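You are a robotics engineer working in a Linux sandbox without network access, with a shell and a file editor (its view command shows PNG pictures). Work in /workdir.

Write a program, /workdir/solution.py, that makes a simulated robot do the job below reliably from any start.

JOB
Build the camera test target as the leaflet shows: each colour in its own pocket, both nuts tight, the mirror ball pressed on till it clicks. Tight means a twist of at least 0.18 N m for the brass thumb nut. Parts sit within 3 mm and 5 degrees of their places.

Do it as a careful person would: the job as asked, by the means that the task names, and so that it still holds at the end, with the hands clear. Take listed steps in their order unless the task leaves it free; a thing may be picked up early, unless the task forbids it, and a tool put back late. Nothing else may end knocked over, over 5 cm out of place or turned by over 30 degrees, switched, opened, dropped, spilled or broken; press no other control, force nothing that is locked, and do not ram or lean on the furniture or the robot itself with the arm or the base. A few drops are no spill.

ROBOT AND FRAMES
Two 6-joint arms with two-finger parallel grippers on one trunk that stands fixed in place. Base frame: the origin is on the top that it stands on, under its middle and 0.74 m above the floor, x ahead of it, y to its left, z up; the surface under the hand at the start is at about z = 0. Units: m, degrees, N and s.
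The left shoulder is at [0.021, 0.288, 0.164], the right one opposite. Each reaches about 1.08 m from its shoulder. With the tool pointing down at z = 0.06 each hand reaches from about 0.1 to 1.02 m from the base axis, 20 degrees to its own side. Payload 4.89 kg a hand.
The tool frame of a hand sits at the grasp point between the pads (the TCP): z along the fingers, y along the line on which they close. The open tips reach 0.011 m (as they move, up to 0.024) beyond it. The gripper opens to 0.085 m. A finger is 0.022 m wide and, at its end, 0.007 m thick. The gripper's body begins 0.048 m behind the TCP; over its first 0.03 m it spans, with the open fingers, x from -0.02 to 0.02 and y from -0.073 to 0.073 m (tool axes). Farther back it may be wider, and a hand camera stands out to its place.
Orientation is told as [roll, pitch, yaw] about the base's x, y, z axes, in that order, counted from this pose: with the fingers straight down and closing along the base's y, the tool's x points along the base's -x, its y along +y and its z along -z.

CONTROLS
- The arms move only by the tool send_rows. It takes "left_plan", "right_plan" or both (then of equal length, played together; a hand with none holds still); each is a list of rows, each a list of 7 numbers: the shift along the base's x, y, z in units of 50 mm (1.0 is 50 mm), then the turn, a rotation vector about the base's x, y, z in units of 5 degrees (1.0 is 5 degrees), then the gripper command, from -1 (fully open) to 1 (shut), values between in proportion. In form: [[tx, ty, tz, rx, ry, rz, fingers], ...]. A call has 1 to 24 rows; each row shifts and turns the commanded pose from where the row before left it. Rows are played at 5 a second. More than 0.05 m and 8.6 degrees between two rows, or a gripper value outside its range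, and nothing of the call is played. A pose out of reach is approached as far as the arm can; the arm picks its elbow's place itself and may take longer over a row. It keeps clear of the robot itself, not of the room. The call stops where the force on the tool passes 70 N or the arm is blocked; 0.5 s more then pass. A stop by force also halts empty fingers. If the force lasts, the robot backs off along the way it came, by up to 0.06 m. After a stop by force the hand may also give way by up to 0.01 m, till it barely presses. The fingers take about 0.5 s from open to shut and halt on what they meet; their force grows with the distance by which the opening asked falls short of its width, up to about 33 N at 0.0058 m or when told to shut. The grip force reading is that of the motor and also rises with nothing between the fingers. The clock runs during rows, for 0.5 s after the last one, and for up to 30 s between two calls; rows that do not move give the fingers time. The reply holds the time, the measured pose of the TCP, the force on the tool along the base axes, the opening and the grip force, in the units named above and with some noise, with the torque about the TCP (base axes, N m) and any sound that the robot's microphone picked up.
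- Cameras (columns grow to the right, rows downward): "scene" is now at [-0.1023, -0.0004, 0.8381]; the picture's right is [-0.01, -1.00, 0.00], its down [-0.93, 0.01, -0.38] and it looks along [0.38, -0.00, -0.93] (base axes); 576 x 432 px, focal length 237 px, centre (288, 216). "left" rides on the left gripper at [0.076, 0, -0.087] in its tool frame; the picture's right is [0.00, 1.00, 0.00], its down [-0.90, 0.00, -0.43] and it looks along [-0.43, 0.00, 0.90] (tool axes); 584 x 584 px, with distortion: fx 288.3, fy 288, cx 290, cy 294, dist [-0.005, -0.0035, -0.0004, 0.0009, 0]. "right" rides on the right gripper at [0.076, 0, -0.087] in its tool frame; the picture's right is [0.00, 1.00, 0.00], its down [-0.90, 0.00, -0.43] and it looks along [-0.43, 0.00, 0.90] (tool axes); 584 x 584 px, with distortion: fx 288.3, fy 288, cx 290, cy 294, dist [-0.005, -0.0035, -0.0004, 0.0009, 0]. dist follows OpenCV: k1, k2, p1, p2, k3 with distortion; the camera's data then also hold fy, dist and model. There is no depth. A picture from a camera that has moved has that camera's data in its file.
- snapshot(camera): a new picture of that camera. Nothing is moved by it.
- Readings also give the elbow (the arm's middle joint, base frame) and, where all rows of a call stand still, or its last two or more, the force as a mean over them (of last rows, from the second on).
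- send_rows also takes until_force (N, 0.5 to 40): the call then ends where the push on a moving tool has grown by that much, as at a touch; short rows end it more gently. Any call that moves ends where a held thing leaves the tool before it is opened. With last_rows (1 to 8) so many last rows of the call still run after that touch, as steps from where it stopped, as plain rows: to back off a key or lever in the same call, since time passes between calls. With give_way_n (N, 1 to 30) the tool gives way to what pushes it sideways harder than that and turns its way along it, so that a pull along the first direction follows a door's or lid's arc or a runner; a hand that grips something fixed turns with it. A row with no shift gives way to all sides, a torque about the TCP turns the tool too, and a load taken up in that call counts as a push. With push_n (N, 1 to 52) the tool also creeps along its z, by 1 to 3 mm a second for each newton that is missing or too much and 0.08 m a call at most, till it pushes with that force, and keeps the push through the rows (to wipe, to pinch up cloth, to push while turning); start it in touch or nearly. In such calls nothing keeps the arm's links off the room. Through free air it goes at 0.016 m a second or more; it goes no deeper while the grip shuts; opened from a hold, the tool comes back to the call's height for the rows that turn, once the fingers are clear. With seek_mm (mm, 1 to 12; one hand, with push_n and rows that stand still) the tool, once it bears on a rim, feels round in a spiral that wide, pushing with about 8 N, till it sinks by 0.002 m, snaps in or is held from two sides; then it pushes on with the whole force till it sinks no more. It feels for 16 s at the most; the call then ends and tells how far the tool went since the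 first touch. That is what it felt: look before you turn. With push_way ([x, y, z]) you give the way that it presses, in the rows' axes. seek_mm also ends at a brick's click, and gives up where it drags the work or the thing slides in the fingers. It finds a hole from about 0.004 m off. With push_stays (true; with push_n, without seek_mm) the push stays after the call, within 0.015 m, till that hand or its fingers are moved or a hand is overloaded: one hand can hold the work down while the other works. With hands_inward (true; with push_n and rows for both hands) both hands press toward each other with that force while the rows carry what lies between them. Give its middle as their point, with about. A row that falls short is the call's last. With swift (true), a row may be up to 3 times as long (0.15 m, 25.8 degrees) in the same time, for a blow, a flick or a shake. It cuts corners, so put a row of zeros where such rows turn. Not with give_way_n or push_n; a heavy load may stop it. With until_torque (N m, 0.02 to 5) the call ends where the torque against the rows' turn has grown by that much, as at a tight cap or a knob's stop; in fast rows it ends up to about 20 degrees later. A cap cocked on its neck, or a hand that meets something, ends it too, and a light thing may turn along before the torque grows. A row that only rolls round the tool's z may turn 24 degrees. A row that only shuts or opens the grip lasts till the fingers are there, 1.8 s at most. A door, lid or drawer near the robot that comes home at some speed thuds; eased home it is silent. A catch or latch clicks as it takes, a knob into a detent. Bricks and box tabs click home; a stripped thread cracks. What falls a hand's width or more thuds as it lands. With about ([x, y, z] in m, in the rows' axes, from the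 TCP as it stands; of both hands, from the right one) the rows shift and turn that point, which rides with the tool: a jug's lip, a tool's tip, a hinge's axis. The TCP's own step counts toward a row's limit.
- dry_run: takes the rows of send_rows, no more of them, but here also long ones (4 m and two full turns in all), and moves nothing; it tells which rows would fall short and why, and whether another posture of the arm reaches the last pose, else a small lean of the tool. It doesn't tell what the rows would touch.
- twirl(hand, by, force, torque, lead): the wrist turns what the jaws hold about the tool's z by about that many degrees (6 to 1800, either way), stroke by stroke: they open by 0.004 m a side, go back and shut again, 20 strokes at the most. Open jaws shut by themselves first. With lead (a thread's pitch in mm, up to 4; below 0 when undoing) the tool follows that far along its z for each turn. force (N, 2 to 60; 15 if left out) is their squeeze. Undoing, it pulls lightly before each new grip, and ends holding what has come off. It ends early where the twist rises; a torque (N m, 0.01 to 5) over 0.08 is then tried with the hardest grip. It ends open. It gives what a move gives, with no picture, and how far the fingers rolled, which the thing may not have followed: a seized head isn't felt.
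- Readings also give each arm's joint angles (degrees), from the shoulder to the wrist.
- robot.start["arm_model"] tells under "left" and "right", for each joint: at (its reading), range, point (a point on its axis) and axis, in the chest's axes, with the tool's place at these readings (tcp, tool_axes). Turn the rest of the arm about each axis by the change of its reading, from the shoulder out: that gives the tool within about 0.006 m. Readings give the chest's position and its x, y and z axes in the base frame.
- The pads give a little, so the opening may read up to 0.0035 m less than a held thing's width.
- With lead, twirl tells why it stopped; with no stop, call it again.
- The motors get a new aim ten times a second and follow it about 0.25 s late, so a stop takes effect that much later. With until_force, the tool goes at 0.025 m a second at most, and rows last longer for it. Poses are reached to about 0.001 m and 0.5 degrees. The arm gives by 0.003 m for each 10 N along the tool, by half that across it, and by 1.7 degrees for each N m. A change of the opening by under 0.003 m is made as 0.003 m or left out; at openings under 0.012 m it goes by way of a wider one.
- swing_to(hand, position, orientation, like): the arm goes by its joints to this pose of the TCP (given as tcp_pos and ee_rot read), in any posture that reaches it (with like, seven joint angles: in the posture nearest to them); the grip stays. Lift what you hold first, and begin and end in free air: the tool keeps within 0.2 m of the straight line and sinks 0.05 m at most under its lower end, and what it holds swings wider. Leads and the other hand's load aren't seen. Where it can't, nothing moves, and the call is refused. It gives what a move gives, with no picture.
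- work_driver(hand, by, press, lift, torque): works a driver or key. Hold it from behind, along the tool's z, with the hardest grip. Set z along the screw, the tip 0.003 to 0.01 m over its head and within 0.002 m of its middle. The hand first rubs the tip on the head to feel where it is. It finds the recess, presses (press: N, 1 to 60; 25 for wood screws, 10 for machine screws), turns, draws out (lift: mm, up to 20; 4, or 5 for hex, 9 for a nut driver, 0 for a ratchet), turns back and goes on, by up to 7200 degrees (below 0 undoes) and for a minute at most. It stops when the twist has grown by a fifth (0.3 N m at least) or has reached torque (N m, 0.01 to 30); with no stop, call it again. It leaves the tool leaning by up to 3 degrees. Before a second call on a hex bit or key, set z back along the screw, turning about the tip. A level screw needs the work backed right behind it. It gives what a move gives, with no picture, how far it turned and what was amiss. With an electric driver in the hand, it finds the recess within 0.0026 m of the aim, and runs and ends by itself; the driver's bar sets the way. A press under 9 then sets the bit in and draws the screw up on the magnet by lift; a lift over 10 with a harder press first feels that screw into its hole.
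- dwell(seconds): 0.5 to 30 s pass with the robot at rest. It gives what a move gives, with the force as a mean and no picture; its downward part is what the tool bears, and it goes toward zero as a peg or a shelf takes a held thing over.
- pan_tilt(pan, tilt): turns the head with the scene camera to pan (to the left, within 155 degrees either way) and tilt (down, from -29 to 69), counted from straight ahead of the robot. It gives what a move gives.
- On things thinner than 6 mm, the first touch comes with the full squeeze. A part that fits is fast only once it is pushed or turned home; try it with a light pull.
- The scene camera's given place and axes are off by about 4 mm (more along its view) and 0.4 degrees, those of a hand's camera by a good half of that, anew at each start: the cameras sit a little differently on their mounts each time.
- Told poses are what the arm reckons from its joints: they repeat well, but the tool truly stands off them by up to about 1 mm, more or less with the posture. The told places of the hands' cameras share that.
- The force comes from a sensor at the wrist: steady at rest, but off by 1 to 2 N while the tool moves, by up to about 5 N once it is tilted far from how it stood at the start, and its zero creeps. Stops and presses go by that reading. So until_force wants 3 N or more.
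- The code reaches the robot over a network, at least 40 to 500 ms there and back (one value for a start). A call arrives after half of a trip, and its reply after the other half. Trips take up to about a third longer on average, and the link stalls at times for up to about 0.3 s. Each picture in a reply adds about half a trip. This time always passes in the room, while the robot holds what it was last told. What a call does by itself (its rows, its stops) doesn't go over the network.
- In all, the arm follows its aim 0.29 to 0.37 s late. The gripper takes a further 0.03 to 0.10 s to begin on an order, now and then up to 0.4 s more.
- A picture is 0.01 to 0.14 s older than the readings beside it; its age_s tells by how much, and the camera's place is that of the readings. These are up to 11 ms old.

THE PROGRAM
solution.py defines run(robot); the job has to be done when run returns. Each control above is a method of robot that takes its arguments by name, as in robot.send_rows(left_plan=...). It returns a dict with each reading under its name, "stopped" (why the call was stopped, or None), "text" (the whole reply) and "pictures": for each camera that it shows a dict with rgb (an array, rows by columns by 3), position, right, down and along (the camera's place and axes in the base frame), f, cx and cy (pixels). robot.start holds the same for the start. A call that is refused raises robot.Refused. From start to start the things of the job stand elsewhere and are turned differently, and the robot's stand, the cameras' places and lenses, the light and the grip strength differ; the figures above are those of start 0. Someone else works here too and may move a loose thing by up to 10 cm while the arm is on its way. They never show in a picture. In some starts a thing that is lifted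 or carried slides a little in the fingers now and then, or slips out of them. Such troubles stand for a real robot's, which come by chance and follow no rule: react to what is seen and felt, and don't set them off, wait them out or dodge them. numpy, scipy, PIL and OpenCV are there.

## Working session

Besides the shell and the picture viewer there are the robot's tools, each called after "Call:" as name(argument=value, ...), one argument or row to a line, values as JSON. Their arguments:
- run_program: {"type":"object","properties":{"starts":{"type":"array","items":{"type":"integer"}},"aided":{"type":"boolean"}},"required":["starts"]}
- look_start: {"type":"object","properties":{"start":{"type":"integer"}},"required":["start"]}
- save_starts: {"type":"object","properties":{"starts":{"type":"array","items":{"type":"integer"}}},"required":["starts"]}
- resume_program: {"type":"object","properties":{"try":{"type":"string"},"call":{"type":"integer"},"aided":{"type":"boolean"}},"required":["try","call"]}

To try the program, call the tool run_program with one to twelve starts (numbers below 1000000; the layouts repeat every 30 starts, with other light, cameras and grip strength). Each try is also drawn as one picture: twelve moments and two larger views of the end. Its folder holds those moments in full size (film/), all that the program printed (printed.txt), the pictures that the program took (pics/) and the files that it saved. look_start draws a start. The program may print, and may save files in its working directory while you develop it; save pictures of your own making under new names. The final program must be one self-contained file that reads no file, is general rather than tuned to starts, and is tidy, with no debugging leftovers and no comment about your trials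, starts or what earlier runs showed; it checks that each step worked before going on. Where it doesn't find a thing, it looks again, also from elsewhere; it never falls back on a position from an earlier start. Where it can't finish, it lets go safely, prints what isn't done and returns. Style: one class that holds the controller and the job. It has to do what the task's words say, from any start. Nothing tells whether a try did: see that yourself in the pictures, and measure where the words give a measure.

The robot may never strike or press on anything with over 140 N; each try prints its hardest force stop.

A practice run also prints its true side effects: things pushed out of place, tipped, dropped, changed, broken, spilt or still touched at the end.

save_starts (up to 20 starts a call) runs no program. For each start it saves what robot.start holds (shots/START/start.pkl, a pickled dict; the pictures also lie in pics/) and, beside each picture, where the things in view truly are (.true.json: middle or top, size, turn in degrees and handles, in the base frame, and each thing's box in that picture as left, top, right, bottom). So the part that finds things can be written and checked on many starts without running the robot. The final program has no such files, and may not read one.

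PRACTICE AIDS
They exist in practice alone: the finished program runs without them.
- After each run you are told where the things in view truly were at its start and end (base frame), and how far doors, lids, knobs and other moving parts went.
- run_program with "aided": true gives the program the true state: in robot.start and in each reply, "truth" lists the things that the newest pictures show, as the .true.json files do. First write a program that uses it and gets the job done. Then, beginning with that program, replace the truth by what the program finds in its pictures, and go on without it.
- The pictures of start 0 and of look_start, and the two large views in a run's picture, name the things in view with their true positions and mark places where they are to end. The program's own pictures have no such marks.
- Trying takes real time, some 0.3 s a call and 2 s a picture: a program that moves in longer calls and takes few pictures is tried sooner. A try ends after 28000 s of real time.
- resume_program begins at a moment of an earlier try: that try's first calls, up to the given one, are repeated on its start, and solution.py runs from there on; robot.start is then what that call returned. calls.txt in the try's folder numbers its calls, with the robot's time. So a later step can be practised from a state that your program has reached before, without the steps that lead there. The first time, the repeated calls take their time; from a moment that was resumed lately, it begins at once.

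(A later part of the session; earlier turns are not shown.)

Call:
run_program(
  starts=[213,214,215,216,217,218,219,220,221,222],
)

```text
start 213: the program ran to its end; ended at 1624 s after 1960 calls; force stops 0; side effects: none; picture: runs/078_start213/film.png
truly, at the start (base frame, m): target base middle [0.284, -0.03, 0.02], turned -165.0 degrees; red block middle [0.268, -0.318, 0.013], turned -85.0 degrees; green block middle [0.354, -0.386, 0.013], turned -85.0 degrees; blue block middle [0.26, -0.242, 0.013], turned -85.0 degrees; white block middle [0.324, -0.323, 0.013], turned -177.0 degrees; grey block middle [0.275, -0.394, 0.013], turned -85.0 degrees; yellow block middle [0.34, -0.235, 0.013], turned -85.0 degrees; window mask middle [0.341, 0.265, 0.025], turned -89.0 degrees; brass thumb nut middle [0.238, 0.338, 0.012], turned -89.0 degrees; brass thumb nut middle [0.239, 0.268, 0.012], turned -89.0 degrees; mirror ball middle [0.236, 0.193, 0.035], turned -89.0 degrees; yellow t-shirt middle [0.568, -0.421, 0.036], its own corners (two of the hem, then the upper outer ends) [[0.489, -0.425, 0.005], [0.561, -0.417, 0.005], [0.617, -0.519, 0.005], [0.513, -0.344, 0.005]], the middle of its top edge [0.652, -0.444, 0.009], 20% lying open; blue washing tub middle [0.565, -0.43, 0.043], turned -90.0 degrees; target leaflet middle [0.591, 0.037, 0.133], turned -89.0 degrees; block tray middle [0.307, -0.314, 0.006], turned -85.0 degrees; folded blue t-shirt middle [0.585, 0.435, 0.031], turned -89.0 degrees
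truly, at the end (base frame, m): target base middle [0.283, -0.029, 0.02], turned -165.0 degrees; red block middle [0.338, -0.018, 0.019], turned -75.0 degrees; green block middle [0.284, -0.032, 0.019], turned -165.0 degrees; blue block middle [0.23, -0.046, 0.019], turned -75.0 degrees; white block middle [0.325, 0.036, 0.019], turned -165.0 degrees; grey block middle [0.27, 0.022, 0.019], turned -75.0 degrees; yellow block middle [0.216, 0.008, 0.019], turned -75.0 degrees; window mask middle [0.277, -0.005, 0.038], turned 15.0 degrees; brass thumb nut middle [0.177, -0.032, 0.04], turned -178.0 degrees; brass thumb nut middle [0.378, 0.021, 0.04], turned 132.0 degrees; mirror ball middle [0.236, 0.193, 0.035], turned -89.0 degrees; mask tray middle [0.303, 0.264, 0.008], turned -89.0 degrees; folded blue t-shirt middle [0.585, 0.435, 0.031], turned -89.0 degrees; folded red t-shirt middle [0.595, 0.439, 0.01], turned -91.0 degrees; target leaflet middle [0.591, 0.037, 0.133], turned -89.0 degrees; yellow t-shirt middle [0.568, -0.421, 0.036], its own corners (two of the hem, then the upper outer ends) [[0.489, -0.425, 0.005], [0.561, -0.417, 0.005], [0.617, -0.519, 0.005], [0.513, -0.344, 0.005]], the middle of its top edge [0.652, -0.444, 0.009], 20% lying open
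green block: the hand stopped on its way (stopped in row 8 (right hand): the held thing left the tool; the commanded pose is now the measured one)
mask: the hand stopped on its way (stopped in row 5 (left hand): the held thing left the tool; the commanded pose is now the measured one)
ball: the hand stopped on its way (stopped in row 2 (left hand): the arm was blocked (arm near the robot's body); the commanded pose is now the measured one)
ball: no place to look from is in reach
ball: no place to look from is in reach
ball: no place to look from is in reach
ball: no place to look from is in reach
ball: no place to look from is in reach
ball: no place to look from is in reach
ball: no place to look from is in reach
ball: no place to look from is in reach
ball: no place to look from is in reach
ball: no place to look from is in reach
ball: no place to look from is in reach
ball: no place to look from is in reach
ball: no place to look from is in reach
ball: no place to look from is in reach
Stopped: the ball isn't in its place. Not done: the mirror ball pressed on.

start 214: the program ran to its end; ended at 1114 s after 726 calls; force stops 0; side effects: none; picture: runs/078_start214/film.png
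truly, at the start (base frame, m): target base middle [0.319, -0.068, 0.02], turned -171.0 degrees; red block middle [0.251, -0.366, 0.013], turned -85.0 degrees; green block middle [0.306, -0.419, 0.013], turned -90.0 degrees; blue block middle [0.226, -0.267, 0.013], turned -90.0 degrees; white block middle [0.306, -0.343, 0.013], turned -90.0 degrees; grey block middle [0.226, -0.419, 0.013], turned -90.0 degrees; yellow block middle [0.306, -0.267, 0.013], turned -90.0 degrees; window mask middle [0.349, 0.214, 0.025], turned -91.0 degrees; brass thumb nut middle [0.248, 0.29, 0.012], turned -91.0 degrees; brass thumb nut middle [0.247, 0.22, 0.012], turned -91.0 degrees; mirror ball middle [0.242, 0.145, 0.035], turned -91.0 degrees; target leaflet middle [0.581, -0.019, 0.133], turned -93.0 degrees; mask tray middle [0.311, 0.214, 0.008], turned -91.0 degrees; folded blue t-shirt middle [0.585, 0.386, 0.031], turned -89.0 degrees
truly, at the end (base frame, m): target base middle [0.318, -0.068, 0.02], turned -170.0 degrees; red block middle [0.374, -0.062, 0.019], turned -170.0 degrees; green block middle [0.318, -0.071, 0.019], turned -80.0 degrees; blue block middle [0.263, -0.08, 0.019], turned -80.0 degrees; white block middle [0.364, -0.006, 0.019], turned -80.0 degrees; grey block middle [0.309, -0.016, 0.019], turned -80.0 degrees; yellow block middle [0.254, -0.025, 0.019], turned -80.0 degrees; window mask middle [0.313, -0.044, 0.038], turned 10.0 degrees; brass thumb nut middle [0.211, -0.062, 0.04], turned -179.0 degrees; brass thumb nut middle [0.416, -0.027, 0.04], turned 137.0 degrees; mirror ball middle [0.329, -0.133, 0.059], turned -91.0 degrees; yellow t-shirt middle [0.568, -0.47, 0.036], its own corners (two of the hem, then the upper outer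 ends) [[0.489, -0.475, 0.005], [0.561, -0.467, 0.005], [0.617, -0.569, 0.005], [0.513, -0.394, 0.005]], the middle of its top edge [0.652, -0.493, 0.009], 20% lying open; blue washing tub middle [0.565, -0.48, 0.043], turned -90.0 degrees; block tray middle [0.266, -0.343, 0.006], turned -90.0 degrees
The camera test target is built.

start 215: the program ran to its end; ended at 1290 s after 750 calls; force stops 0; side effects: none; picture: runs/078_start215/film.png
truly, at the start (base frame, m): target base middle [0.272, 0.027, 0.02], turned -10.0 degrees; red block middle [0.202, -0.234, 0.013], turned -96.0 degrees; green block middle [0.273, -0.318, 0.013], turned -96.0 degrees; blue block middle [0.21, -0.158, 0.013], turned -96.0 degrees; white block middle [0.281, -0.242, 0.013], turned -96.0 degrees; grey block middle [0.193, -0.309, 0.013], turned -96.0 degrees; yellow block middle [0.29, -0.167, 0.013], turned -96.0 degrees; window mask middle [0.301, 0.285, 0.025], turned 86.0 degrees; brass thumb nut middle [0.196, 0.39, 0.012], turned -90.0 degrees; brass thumb nut middle [0.196, 0.32, 0.012], turned -90.0 degrees; mirror ball middle [0.192, 0.245, 0.035], turned -90.0 degrees; target leaflet middle [0.547, 0.016, 0.133], turned -92.0 degrees; yellow t-shirt middle [0.518, -0.371, 0.036], its own corners (two of the hem, then the upper outer ends) [[0.439, -0.375, 0.005], [0.511, -0.367, 0.005], [0.567, -0.469, 0.005], [0.463, -0.294, 0.005]], the middle of its top edge [0.602, -0.394, 0.009], 20% lying open; blue washing tub middle [0.515, -0.38, 0.043], turned -90.0 degrees; folded blue t-shirt middle [0.535, 0.485, 0.031], turned -89.0 degrees; folded red t-shirt middle [0.545, 0.489, 0.01], turned -91.0 degrees
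truly, at the end (base frame, m): target base middle [0.272, 0.028, 0.02], turned -10.0 degrees; red block middle [0.218, 0.041, 0.019], turned -101.0 degrees; green block middle [0.272, 0.032, 0.019], turned -101.0 degrees; blue block middle [0.327, 0.021, 0.019], turned -101.0 degrees; white block middle [0.207, -0.013, 0.019], turned -100.0 degrees; grey block middle [0.263, -0.024, 0.019], turned -10.0 degrees; yellow block middle [0.317, -0.034, 0.019], turned -100.0 degrees; window mask middle [0.268, 0.003, 0.038], turned 170.0 degrees; brass thumb nut middle [0.37, -0.015, 0.04], turned -178.0 degrees; mirror ball middle [0.284, 0.092, 0.059], turned 180.0 degrees; folded blue t-shirt middle [0.535, 0.485, 0.031], turned -89.0 degrees; folded red t-shirt middle [0.545, 0.489, 0.01], turned -91.0 degrees; yellow t-shirt middle [0.518, -0.371, 0.036], its own corners (two of the hem, then the upper outer ends) [[0.439, -0.375, 0.005], [0.511, -0.367, 0.005], [0.567, -0.469, 0.005], [0.463, -0.294, 0.005]], the middle of its top edge [0.602, -0.394, 0.009], 20% lying open; blue washing tub middle [0.515, -0.38, 0.043], turned -90.0 degrees; mask tray middle [0.26, 0.315, 0.008], turned -90.0 degrees
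yellow block: it isn't where it was
The camera test target is built.

start 216: the program ran to its end; ended at 1102 s after 714 calls; force stops 0; side effects: none; picture: runs/078_start216/film.png
truly, at the start (base frame, m): target base middle [0.305, -0.014, 0.02], turned -95.0 degrees; red block middle [0.26, -0.314, 0.013], turned -91.0 degrees; green block middle [0.338, -0.392, 0.013], turned -91.0 degrees; blue block middle [0.261, -0.238, 0.013], turned -91.0 degrees; white block middle [0.348, -0.324, 0.013], turned -96.0 degrees; grey block middle [0.258, -0.39, 0.013], turned -91.0 degrees; yellow block middle [0.341, -0.24, 0.013], turned -91.0 degrees; window mask middle [0.348, 0.265, 0.025], turned -90.0 degrees; brass thumb nut middle [0.246, 0.27, 0.012], turned -90.0 degrees; mirror ball middle [0.242, 0.195, 0.035], turned -90.0 degrees; target leaflet middle [0.581, 0.032, 0.133], turned -91.0 degrees; yellow t-shirt middle [0.568, -0.421, 0.036], its own corners (two of the hem, then the upper outer ends) [[0.489, -0.425, 0.005], [0.561, -0.417, 0.005], [0.617, -0.519, 0.005], [0.513, -0.344, 0.005]], the middle of its top edge [0.652, -0.444, 0.009], 20% lying open; blue washing tub middle [0.565, -0.43, 0.043], turned -90.0 degrees; folded blue t-shirt middle [0.585, 0.435, 0.031], turned -89.0 degrees; folded red t-shirt middle [0.595, 0.439, 0.01], turned -91.0 degrees; block tray middle [0.3, -0.315, 0.006], turned -91.0 degrees
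truly, at the end (base frame, m): target base middle [0.305, -0.013, 0.02], turned -95.0 degrees; red block middle [0.313, 0.043, 0.019], turned -95.0 degrees; green block middle [0.308, -0.013, 0.019], turned -95.0 degrees; blue block middle [0.303, -0.069, 0.019], turned -95.0 degrees; white block middle [0.257, 0.048, 0.019], turned -95.0 degrees; grey block middle [0.252, -0.008, 0.019], turned -95.0 degrees; yellow block middle [0.247, -0.063, 0.019], turned -95.0 degrees; window mask middle [0.28, -0.01, 0.038], turned -95.0 degrees; brass thumb nut middle [0.271, -0.114, 0.04], turned 178.0 degrees; brass thumb nut middle [0.29, 0.093, 0.04], turned 122.0 degrees; mirror ball middle [0.37, -0.019, 0.059], turned -105.0 degrees; yellow t-shirt middle [0.568, -0.421, 0.036], its own corners (two of the hem, then the upper outer ends) [[0.489, -0.425, 0.005], [0.561, -0.417, 0.005], [0.617, -0.519, 0.005], [0.513, -0.344, 0.005]], the middle of its top edge [0.652, -0.444, 0.009], 20% lying open; blue washing tub middle [0.565, -0.43, 0.043], turned -90.0 degrees; folded blue t-shirt middle [0.585, 0.435, 0.031], turned -89.0 degrees; block tray middle [0.3, -0.315, 0.006], turned -91.0 degrees
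The camera test target is built.

start 217: the program ran to its end; ended at 1138 s after 767 calls; force stops 0; side effects: none; picture: runs/078_start217/film.png
truly, at the start (base frame, m): target base middle [0.232, 0.027, 0.02], turned -93.0 degrees; red block middle [0.21, -0.271, 0.013], turned -179.0 degrees; green block middle [0.282, -0.329, 0.013], turned -84.0 degrees; blue block middle [0.187, -0.186, 0.013], turned -84.0 degrees; white block middle [0.266, -0.247, 0.013], turned 95.0 degrees; grey block middle [0.203, -0.337, 0.013], turned -84.0 degrees; yellow block middle [0.267, -0.178, 0.013], turned -84.0 degrees; window mask middle [0.298, 0.315, 0.025], turned -90.0 degrees; brass thumb nut middle [0.196, 0.39, 0.012], turned -90.0 degrees; brass thumb nut middle [0.196, 0.32, 0.012], turned -90.0 degrees; mirror ball middle [0.192, 0.245, 0.035], turned -90.0 degrees; target leaflet middle [0.546, 0.067, 0.133], turned -84.0 degrees; yellow t-shirt middle [0.518, -0.371, 0.036], its own corners (two of the hem, then the upper outer ends) [[0.439, -0.375, 0.005], [0.511, -0.367, 0.005], [0.567, -0.469, 0.005], [0.463, -0.294, 0.005]], the middle of its top edge [0.602, -0.394, 0.009], 20% lying open; blue washing tub middle [0.515, -0.38, 0.043], turned -90.0 degrees; folded blue t-shirt middle [0.535, 0.485, 0.031], turned -89.0 degrees; mask tray middle [0.26, 0.315, 0.008], turned -90.0 degrees
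truly, at the end (base frame, m): target base middle [0.23, 0.028, 0.02], turned -93.0 degrees; red block middle [0.237, 0.084, 0.019], turned 177.0 degrees; green block middle [0.234, 0.028, 0.019], turned -93.0 degrees; blue block middle [0.231, -0.027, 0.019], turned -93.0 degrees; white block middle [0.181, 0.087, 0.019], turned 87.0 degrees; grey block middle [0.178, 0.031, 0.019], turned -93.0 degrees; yellow block middle [0.176, -0.025, 0.019], turned -93.0 degrees; window mask middle [0.205, 0.03, 0.038], turned -93.0 degrees; brass thumb nut middle [0.212, 0.133, 0.04], turned 167.0 degrees; brass thumb nut middle [0.201, -0.074, 0.04], turned 151.0 degrees; mirror ball middle [0.296, 0.025, 0.059], turned 180.0 degrees; folded blue t-shirt middle [0.535, 0.485, 0.031], turned -89.0 degrees; folded red t-shirt middle [0.545, 0.489, 0.01], turned -91.0 degrees; yellow t-shirt middle [0.518, -0.371, 0.036], its own corners (two of the hem, then the upper outer ends) [[0.439, -0.375, 0.005], [0.511, -0.367, 0.005], [0.567, -0.469, 0.005], [0.463, -0.294, 0.005]], the middle of its top edge [0.602, -0.394, 0.009], 20% lying open; blue washing tub middle [0.515, -0.38, 0.043], turned -90.0 degrees; mask tray middle [0.26, 0.315, 0.008], turned -90.0 degrees
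red block: the hand stopped on its way (stopped in row 5 (right hand): the held thing left the tool; the commanded pose is now the measured one)
The camera test target is built.

start 218: the program ran to its end; ended at 1134 s after 782 calls; force stops 0; side effects: none; picture: runs/078_start218/film.png
truly, at the start (base frame, m): target base middle [0.252, -0.025, 0.02], turned 172.0 degrees; red block middle [0.26, -0.3, 0.013], turned -96.0 degrees; green block middle [0.332, -0.383, 0.013], turned -96.0 degrees; blue block middle [0.267, -0.224, 0.013], turned -96.0 degrees; white block middle [0.34, -0.308, 0.013], turned -96.0 degrees; grey block middle [0.253, -0.376, 0.013], turned -96.0 degrees; yellow block middle [0.347, -0.232, 0.013], turned -96.0 degrees; window mask middle [0.348, 0.265, 0.025], turned -90.0 degrees; brass thumb nut middle [0.246, 0.34, 0.012], turned -90.0 degrees; brass thumb nut middle [0.246, 0.27, 0.012], turned -90.0 degrees; mirror ball middle [0.242, 0.195, 0.035], turned -90.0 degrees; target leaflet middle [0.59, -0.043, 0.133], turned -87.0 degrees; yellow t-shirt middle [0.568, -0.421, 0.036], its own corners (two of the hem, then the upper outer ends) [[0.489, -0.425, 0.005], [0.561, -0.417, 0.005], [0.617, -0.519, 0.005], [0.513, -0.344, 0.005]], the middle of its top edge [0.652, -0.444, 0.009], 20% lying open; blue washing tub middle [0.565, -0.43, 0.043], turned -90.0 degrees; mask tray middle [0.31, 0.265, 0.008], turned -90.0 degrees; folded blue t-shirt middle [0.585, 0.435, 0.031], turned -89.0 degrees
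truly, at the end (base frame, m): target base middle [0.253, -0.026, 0.02], turned 171.0 degrees; red block middle [0.307, -0.039, 0.019], turned -99.0 degrees; green block middle [0.251, -0.03, 0.019], turned 171.0 degrees; blue block middle [0.196, -0.02, 0.019], turned -99.0 degrees; white block middle [0.317, 0.017, 0.019], turned -99.0 degrees; grey block middle [0.261, 0.026, 0.019], turned -99.0 degrees; yellow block middle [0.206, 0.035, 0.019], turned -99.0 degrees; window mask middle [0.257, -0.002, 0.038], turned -9.0 degrees; brass thumb nut middle [0.154, 0.015, 0.04], turned 167.0 degrees; brass thumb nut middle [0.359, -0.019, 0.04], turned 135.0 degrees; mirror ball middle [0.242, -0.091, 0.059], turned -105.0 degrees; yellow t-shirt middle [0.568, -0.421, 0.036], its own corners (two of the hem, then the upper outer ends) [[0.489, -0.425, 0.005], [0.561, -0.417, 0.005], [0.617, -0.519, 0.005], [0.513, -0.344, 0.005]], the middle of its top edge [0.652, -0.444, 0.009], 20% lying open; blue washing tub middle [0.565, -0.43, 0.043], turned -90.0 degrees; folded blue t-shirt middle [0.585, 0.435, 0.031], turned -89.0 degrees; block tray middle [0.3, -0.304, 0.006], turned -96.0 degrees
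green block: the hand stopped on its way (stopped in row 10 (right hand): the held thing left the tool; the commanded pose is now the measured one)
The camera test target is built.

start 219: the program ran to its end; ended at 1332 s after 867 calls; force stops 0; side effects: none; picture: runs/078_start219/film.png
truly, at the start (base frame, m): target base middle [0.248, 0.027, 0.02], turned 94.0 degrees; red block middle [0.266, -0.274, 0.013], turned -23.0 degrees; green block middle [0.35, -0.331, 0.013], turned -90.0 degrees; blue block middle [0.27, -0.179, 0.013], turned -90.0 degrees; white block middle [0.363, -0.229, 0.013], turned -175.0 degrees; grey block middle [0.27, -0.331, 0.013], turned -90.0 degrees; yellow block middle [0.35, -0.179, 0.013], turned -90.0 degrees; window mask middle [0.348, 0.315, 0.025], turned -90.0 degrees; brass thumb nut middle [0.246, 0.39, 0.012], turned -90.0 degrees; brass thumb nut middle [0.246, 0.32, 0.012], turned -90.0 degrees; mirror ball middle [0.242, 0.245, 0.035], turned -90.0 degrees; yellow t-shirt middle [0.568, -0.371, 0.036], its own corners (two of the hem, then the upper outer ends) [[0.489, -0.375, 0.005], [0.561, -0.367, 0.005], [0.617, -0.469, 0.005], [0.513, -0.294, 0.005]], the middle of its top edge [0.652, -0.394, 0.009], 20% lying open; blue washing tub middle [0.565, -0.38, 0.043], turned -90.0 degrees; target leaflet middle [0.592, 0.019, 0.133], turned -93.0 degrees; block tray middle [0.31, -0.255, 0.006], turned -90.0 degrees; mask tray middle [0.31, 0.315, 0.008], turned -90.0 degrees
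truly, at the end (base frame, m): target base middle [0.246, 0.03, 0.02], turned 94.0 degrees; red block middle [0.245, -0.026, 0.019], turned 3.0 degrees; green block middle [0.242, 0.029, 0.019], turned -86.0 degrees; blue block middle [0.239, 0.085, 0.019], turned -86.0 degrees; white block middle [0.302, -0.023, 0.019], turned -176.0 degrees; grey block middle [0.298, 0.033, 0.019], turned -87.0 degrees; yellow block middle [0.294, 0.089, 0.019], turned -87.0 degrees; window mask middle [0.27, 0.032, 0.038], turned -86.0 degrees; brass thumb nut middle [0.276, -0.073, 0.04], turned 167.0 degrees; brass thumb nut middle [0.263, 0.135, 0.04], turned 153.0 degrees; mirror ball middle [0.18, 0.025, 0.059], turned -165.0 degrees; folded blue t-shirt middle [0.585, 0.485, 0.031], turned -89.0 degrees; mask tray middle [0.31, 0.315, 0.008], turned -90.0 degrees; folded red t-shirt middle [0.595, 0.489, 0.01], turned -91.0 degrees; yellow t-shirt middle [0.568, -0.371, 0.036], its own corners (two of the hem, then the upper outer ends) [[0.489, -0.375, 0.005], [0.561, -0.367, 0.005], [0.617, -0.469, 0.005], [0.513, -0.294, 0.005]], the middle of its top edge [0.652, -0.394, 0.009], 20% lying open
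yellow block: the fingers met something
The camera test target is built.

start 220: the program ran to its end; ended at 1431 s after 864 calls; force stops 0; side effects: none; picture: runs/078_start220/film.png
truly, at the start (base frame, m): target base middle [0.264, -0.022, 0.02], turned -96.0 degrees; red block middle [0.266, -0.287, 0.013], turned 110.0 degrees; green block middle [0.359, -0.381, 0.013], turned -92.0 degrees; blue block middle [0.285, -0.226, 0.013], turned -92.0 degrees; white block middle [0.362, -0.305, 0.013], turned -92.0 degrees; grey block middle [0.279, -0.378, 0.013], turned -92.0 degrees; yellow block middle [0.365, -0.229, 0.013], turned -92.0 degrees; window mask middle [0.316, 0.262, 0.025], turned -99.0 degrees; brass thumb nut middle [0.227, 0.352, 0.012], turned -99.0 degrees; brass thumb nut middle [0.216, 0.283, 0.012], turned -99.0 degrees; mirror ball middle [0.2, 0.21, 0.035], turned -99.0 degrees; target leaflet middle [0.607, 0.025, 0.133], turned -91.0 degrees; yellow t-shirt middle [0.568, -0.42, 0.036], its own corners (two of the hem, then the upper outer ends) [[0.489, -0.425, 0.005], [0.561, -0.417, 0.005], [0.617, -0.519, 0.005], [0.513, -0.344, 0.005]], the middle of its top edge [0.652, -0.443, 0.009], 20% lying open; blue washing tub middle [0.565, -0.43, 0.043], turned -90.0 degrees; block tray middle [0.322, -0.303, 0.006], turned -92.0 degrees; folded blue t-shirt middle [0.585, 0.436, 0.031], turned -89.0 degrees
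truly, at the end (base frame, m): target base middle [0.263, -0.02, 0.02], turned -96.0 degrees; red block middle [0.273, 0.035, 0.019], turned 83.0 degrees; green block middle [0.267, -0.02, 0.019], turned -97.0 degrees; blue block middle [0.26, -0.075, 0.019], turned -97.0 degrees; white block middle [0.217, 0.042, 0.019], turned -96.0 degrees; grey block middle [0.211, -0.014, 0.019], turned -96.0 degrees; yellow block middle [0.204, -0.07, 0.019], turned -96.0 degrees; window mask middle [0.238, -0.016, 0.038], turned -97.0 degrees; brass thumb nut middle [0.251, 0.086, 0.04], turned 140.0 degrees; brass thumb nut middle [0.227, -0.12, 0.04], turned 168.0 degrees; mirror ball middle [0.328, -0.027, 0.059], turned -159.0 degrees; yellow t-shirt middle [0.568, -0.42, 0.036], its own corners (two of the hem, then the upper outer ends) [[0.489, -0.425, 0.005], [0.561, -0.417, 0.005], [0.617, -0.519, 0.005], [0.513, -0.344, 0.005]], the middle of its top edge [0.652, -0.443, 0.009], 20% lying open; blue washing tub middle [0.565, -0.43, 0.043], turned -90.0 degrees; folded blue t-shirt middle [0.585, 0.436, 0.031], turned -89.0 degrees; block tray middle [0.322, -0.303, 0.006], turned -92.0 degrees
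white block: the hand stopped on its way (stopped in row 5 (right hand): the held thing left the tool; the commanded pose is now the measured one)
second nut: it isn't where it was
The camera test target is built.

start 221: the program ran to its end; ended at 1470 s after 876 calls; force stops 0; side effects: none; picture: runs/078_start221/film.png
truly, at the start (base frame, m): target base middle [0.256, 0.031, 0.02], turned -91.0 degrees; red block middle [0.21, -0.263, 0.013], turned -89.0 degrees; green block middle [0.29, -0.338, 0.013], turned -89.0 degrees; blue block middle [0.209, -0.187, 0.013], turned -89.0 degrees; white block middle [0.266, -0.263, 0.013], turned -78.0 degrees; grey block middle [0.21, -0.339, 0.013], turned -89.0 degrees; yellow block middle [0.289, -0.186, 0.013], turned -89.0 degrees; window mask middle [0.298, 0.315, 0.025], turned -90.0 degrees; brass thumb nut middle [0.196, 0.32, 0.012], turned -90.0 degrees; mirror ball middle [0.192, 0.245, 0.035], turned -90.0 degrees; yellow t-shirt middle [0.518, -0.371, 0.036], its own corners (two of the hem, then the upper outer ends) [[0.439, -0.375, 0.005], [0.511, -0.367, 0.005], [0.567, -0.469, 0.005], [0.463, -0.294, 0.005]], the middle of its top edge [0.602, -0.394, 0.009], 20% lying open; blue washing tub middle [0.515, -0.38, 0.043], turned -90.0 degrees; target leaflet middle [0.481, 0.024, 0.133], turned -90.0 degrees; folded blue t-shirt middle [0.535, 0.485, 0.031], turned -89.0 degrees; block tray middle [0.25, -0.262, 0.006], turned -89.0 degrees
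truly, at the end (base frame, m): target base middle [0.257, 0.034, 0.02], turned -92.0 degrees; red block middle [0.263, 0.09, 0.019], turned -92.0 degrees; green block middle [0.26, 0.033, 0.019], turned -92.0 degrees; blue block middle [0.258, -0.022, 0.019], turned -92.0 degrees; white block middle [0.206, 0.092, 0.019], turned -92.0 degrees; grey block middle [0.205, 0.036, 0.019], turned -92.0 degrees; yellow block middle [0.202, -0.02, 0.019], turned -93.0 degrees; window mask middle [0.233, 0.035, 0.038], turned -92.0 degrees; brass thumb nut middle [0.237, 0.139, 0.04], turned 160.0 degrees; brass thumb nut middle [0.229, -0.069, 0.04], turned 149.0 degrees; mirror ball middle [0.322, 0.031, 0.059], turned 180.0 degrees; folded blue t-shirt middle [0.535, 0.485, 0.031], turned -89.0 degrees; folded red t-shirt middle [0.545, 0.489, 0.01], turned -91.0 degrees; yellow t-shirt middle [0.518, -0.371, 0.036], its own corners (two of the hem, then the upper outer ends) [[0.439, -0.375, 0.005], [0.511, -0.367, 0.005], [0.567, -0.469, 0.005], [0.463, -0.294, 0.005]], the middle of its top edge [0.602, -0.394, 0.009], 20% lying open; blue washing tub middle [0.515, -0.38, 0.043], turned -90.0 degrees; mask tray middle [0.26, 0.315, 0.008], turned -90.0 degrees
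white block: it isn't in the fingers
white block: it is out of reach
The camera test target is built.

start 222: the program ran to its end; ended at 1175 s after 828 calls; force stops 0; side effects: none; picture: runs/078_start222/film.png
truly, at the start (base frame, m): target base middle [0.261, 0.029, 0.02], turned -22.0 degrees; red block middle [0.239, -0.234, 0.013], turned 4.0 degrees; green block middle [0.309, -0.327, 0.013], turned -92.0 degrees; blue block middle [0.234, -0.172, 0.013], turned -92.0 degrees; white block middle [0.3, -0.232, 0.013], turned -72.0 degrees; grey block middle [0.229, -0.324, 0.013], turned -92.0 degrees; yellow block middle [0.313, -0.175, 0.013], turned -92.0 degrees; window mask middle [0.293, 0.314, 0.025], turned -89.0 degrees; brass thumb nut middle [0.19, 0.387, 0.012], turned -89.0 degrees; brass thumb nut middle [0.191, 0.317, 0.012], turned -89.0 degrees; mirror ball middle [0.188, 0.242, 0.035], turned -89.0 degrees; target leaflet middle [0.543, 0.021, 0.133], turned -85.0 degrees; yellow t-shirt middle [0.518, -0.371, 0.036], its own corners (two of the hem, then the upper outer ends) [[0.439, -0.375, 0.005], [0.511, -0.367, 0.005], [0.567, -0.469, 0.005], [0.463, -0.294, 0.005]], the middle of its top edge [0.602, -0.394, 0.009], 20% lying open; blue washing tub middle [0.515, -0.38, 0.043], turned -90.0 degrees; folded blue t-shirt middle [0.535, 0.485, 0.031], turned -89.0 degrees; folded red t-shirt middle [0.545, 0.489, 0.01], turned -91.0 degrees
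truly, at the end (base frame, m): target base middle [0.26, 0.03, 0.02], turned -22.0 degrees; red block middle [0.21, 0.054, 0.019], turned -22.0 degrees; green block middle [0.262, 0.034, 0.019], turned -113.0 degrees; blue block middle [0.313, 0.012, 0.019], turned -112.0 degrees; white block middle [0.188, 0.003, 0.019], turned -113.0 degrees; grey block middle [0.241, -0.018, 0.019], turned -112.0 degrees; yellow block middle [0.292, -0.04, 0.019], turned 158.0 degrees; window mask middle [0.25, 0.007, 0.038], turned -22.0 degrees; brass thumb nut middle [0.347, -0.032, 0.04], turned 157.0 degrees; brass thumb nut middle [0.155, 0.047, 0.04], turned -152.0 degrees; mirror ball middle [0.285, 0.091, 0.059], turned -178.0 degrees; folded blue t-shirt middle [0.535, 0.485, 0.031], turned -89.0 degrees; folded red t-shirt middle [0.545, 0.489, 0.01], turned -91.0 degrees; yellow t-shirt middle [0.518, -0.371, 0.036], its own corners (two of the hem, then the upper outer ends) [[0.439, -0.375, 0.005], [0.511, -0.367, 0.005], [0.567, -0.469, 0.005], [0.463, -0.294, 0.005]], the middle of its top edge [0.602, -0.394, 0.009], 20% lying open; blue washing tub middle [0.515, -0.38, 0.043], turned -90.0 degrees; mask tray middle [0.255, 0.313, 0.008], turned -89.0 degrees
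blue block: it isn't where it was
The camera test target is built.
```

```bash
cd /workdir; ls runs | tail -20; wc -l src/*.py solution.py
```

```text
070_start211
071_start211
072_start211
073_start211
074_start211
075_start205
075_start209
075_start211
076_start211
077_start209
078_start213
078_start214
078_start215
078_start216
078_start217
078_start218
078_start219
078_start220
078_start221
078_start222
     6 src/build.py
    83 src/dev.py
   234 src/p0_head.py
   122 src/p0b_parts.py
   167 src/p1_motion.py
   216 src/p2_sight.py
   294 src/p3_find.py
   536 src/p4_job.py
  1569 solution.py
  3227 total
```

```bash
cd /workdir; ls runs/078_start213; cat runs/078_start213/printed.txt | tail -40; grep -n "blocked" runs/078_start213/calls.txt | head
```

```text
calls.txt
film
film.png
pics
printed.txt
solution.py
green block: the hand stopped on its way (stopped in row 8 (right hand): the held thing left the tool; the commanded pose is now the measured one)
mask: the hand stopped on its way (stopped in row 5 (left hand): the held thing left the tool; the commanded pose is now the measured one)
ball: the hand stopped on its way (stopped in row 2 (left hand): the arm was blocked (arm near the robot's body); the commanded pose is now the measured one)
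ball: no place to look from is in reach
ball: no place to look from is in reach
ball: no place to look from is in reach
ball: no place to look from is in reach
ball: no place to look from is in reach
ball: no place to look from is in reach
ball: no place to look from is in reach
ball: no place to look from is in reach
ball: no place to look from is in reach
ball: no place to look from is in reach
ball: no place to look from is in reach
ball: no place to look from is in reach
ball: no place to look from is in reach
ball: no place to look from is in reach
Stopped: the ball isn't in its place. Not done: the mirror ball pressed on.
```

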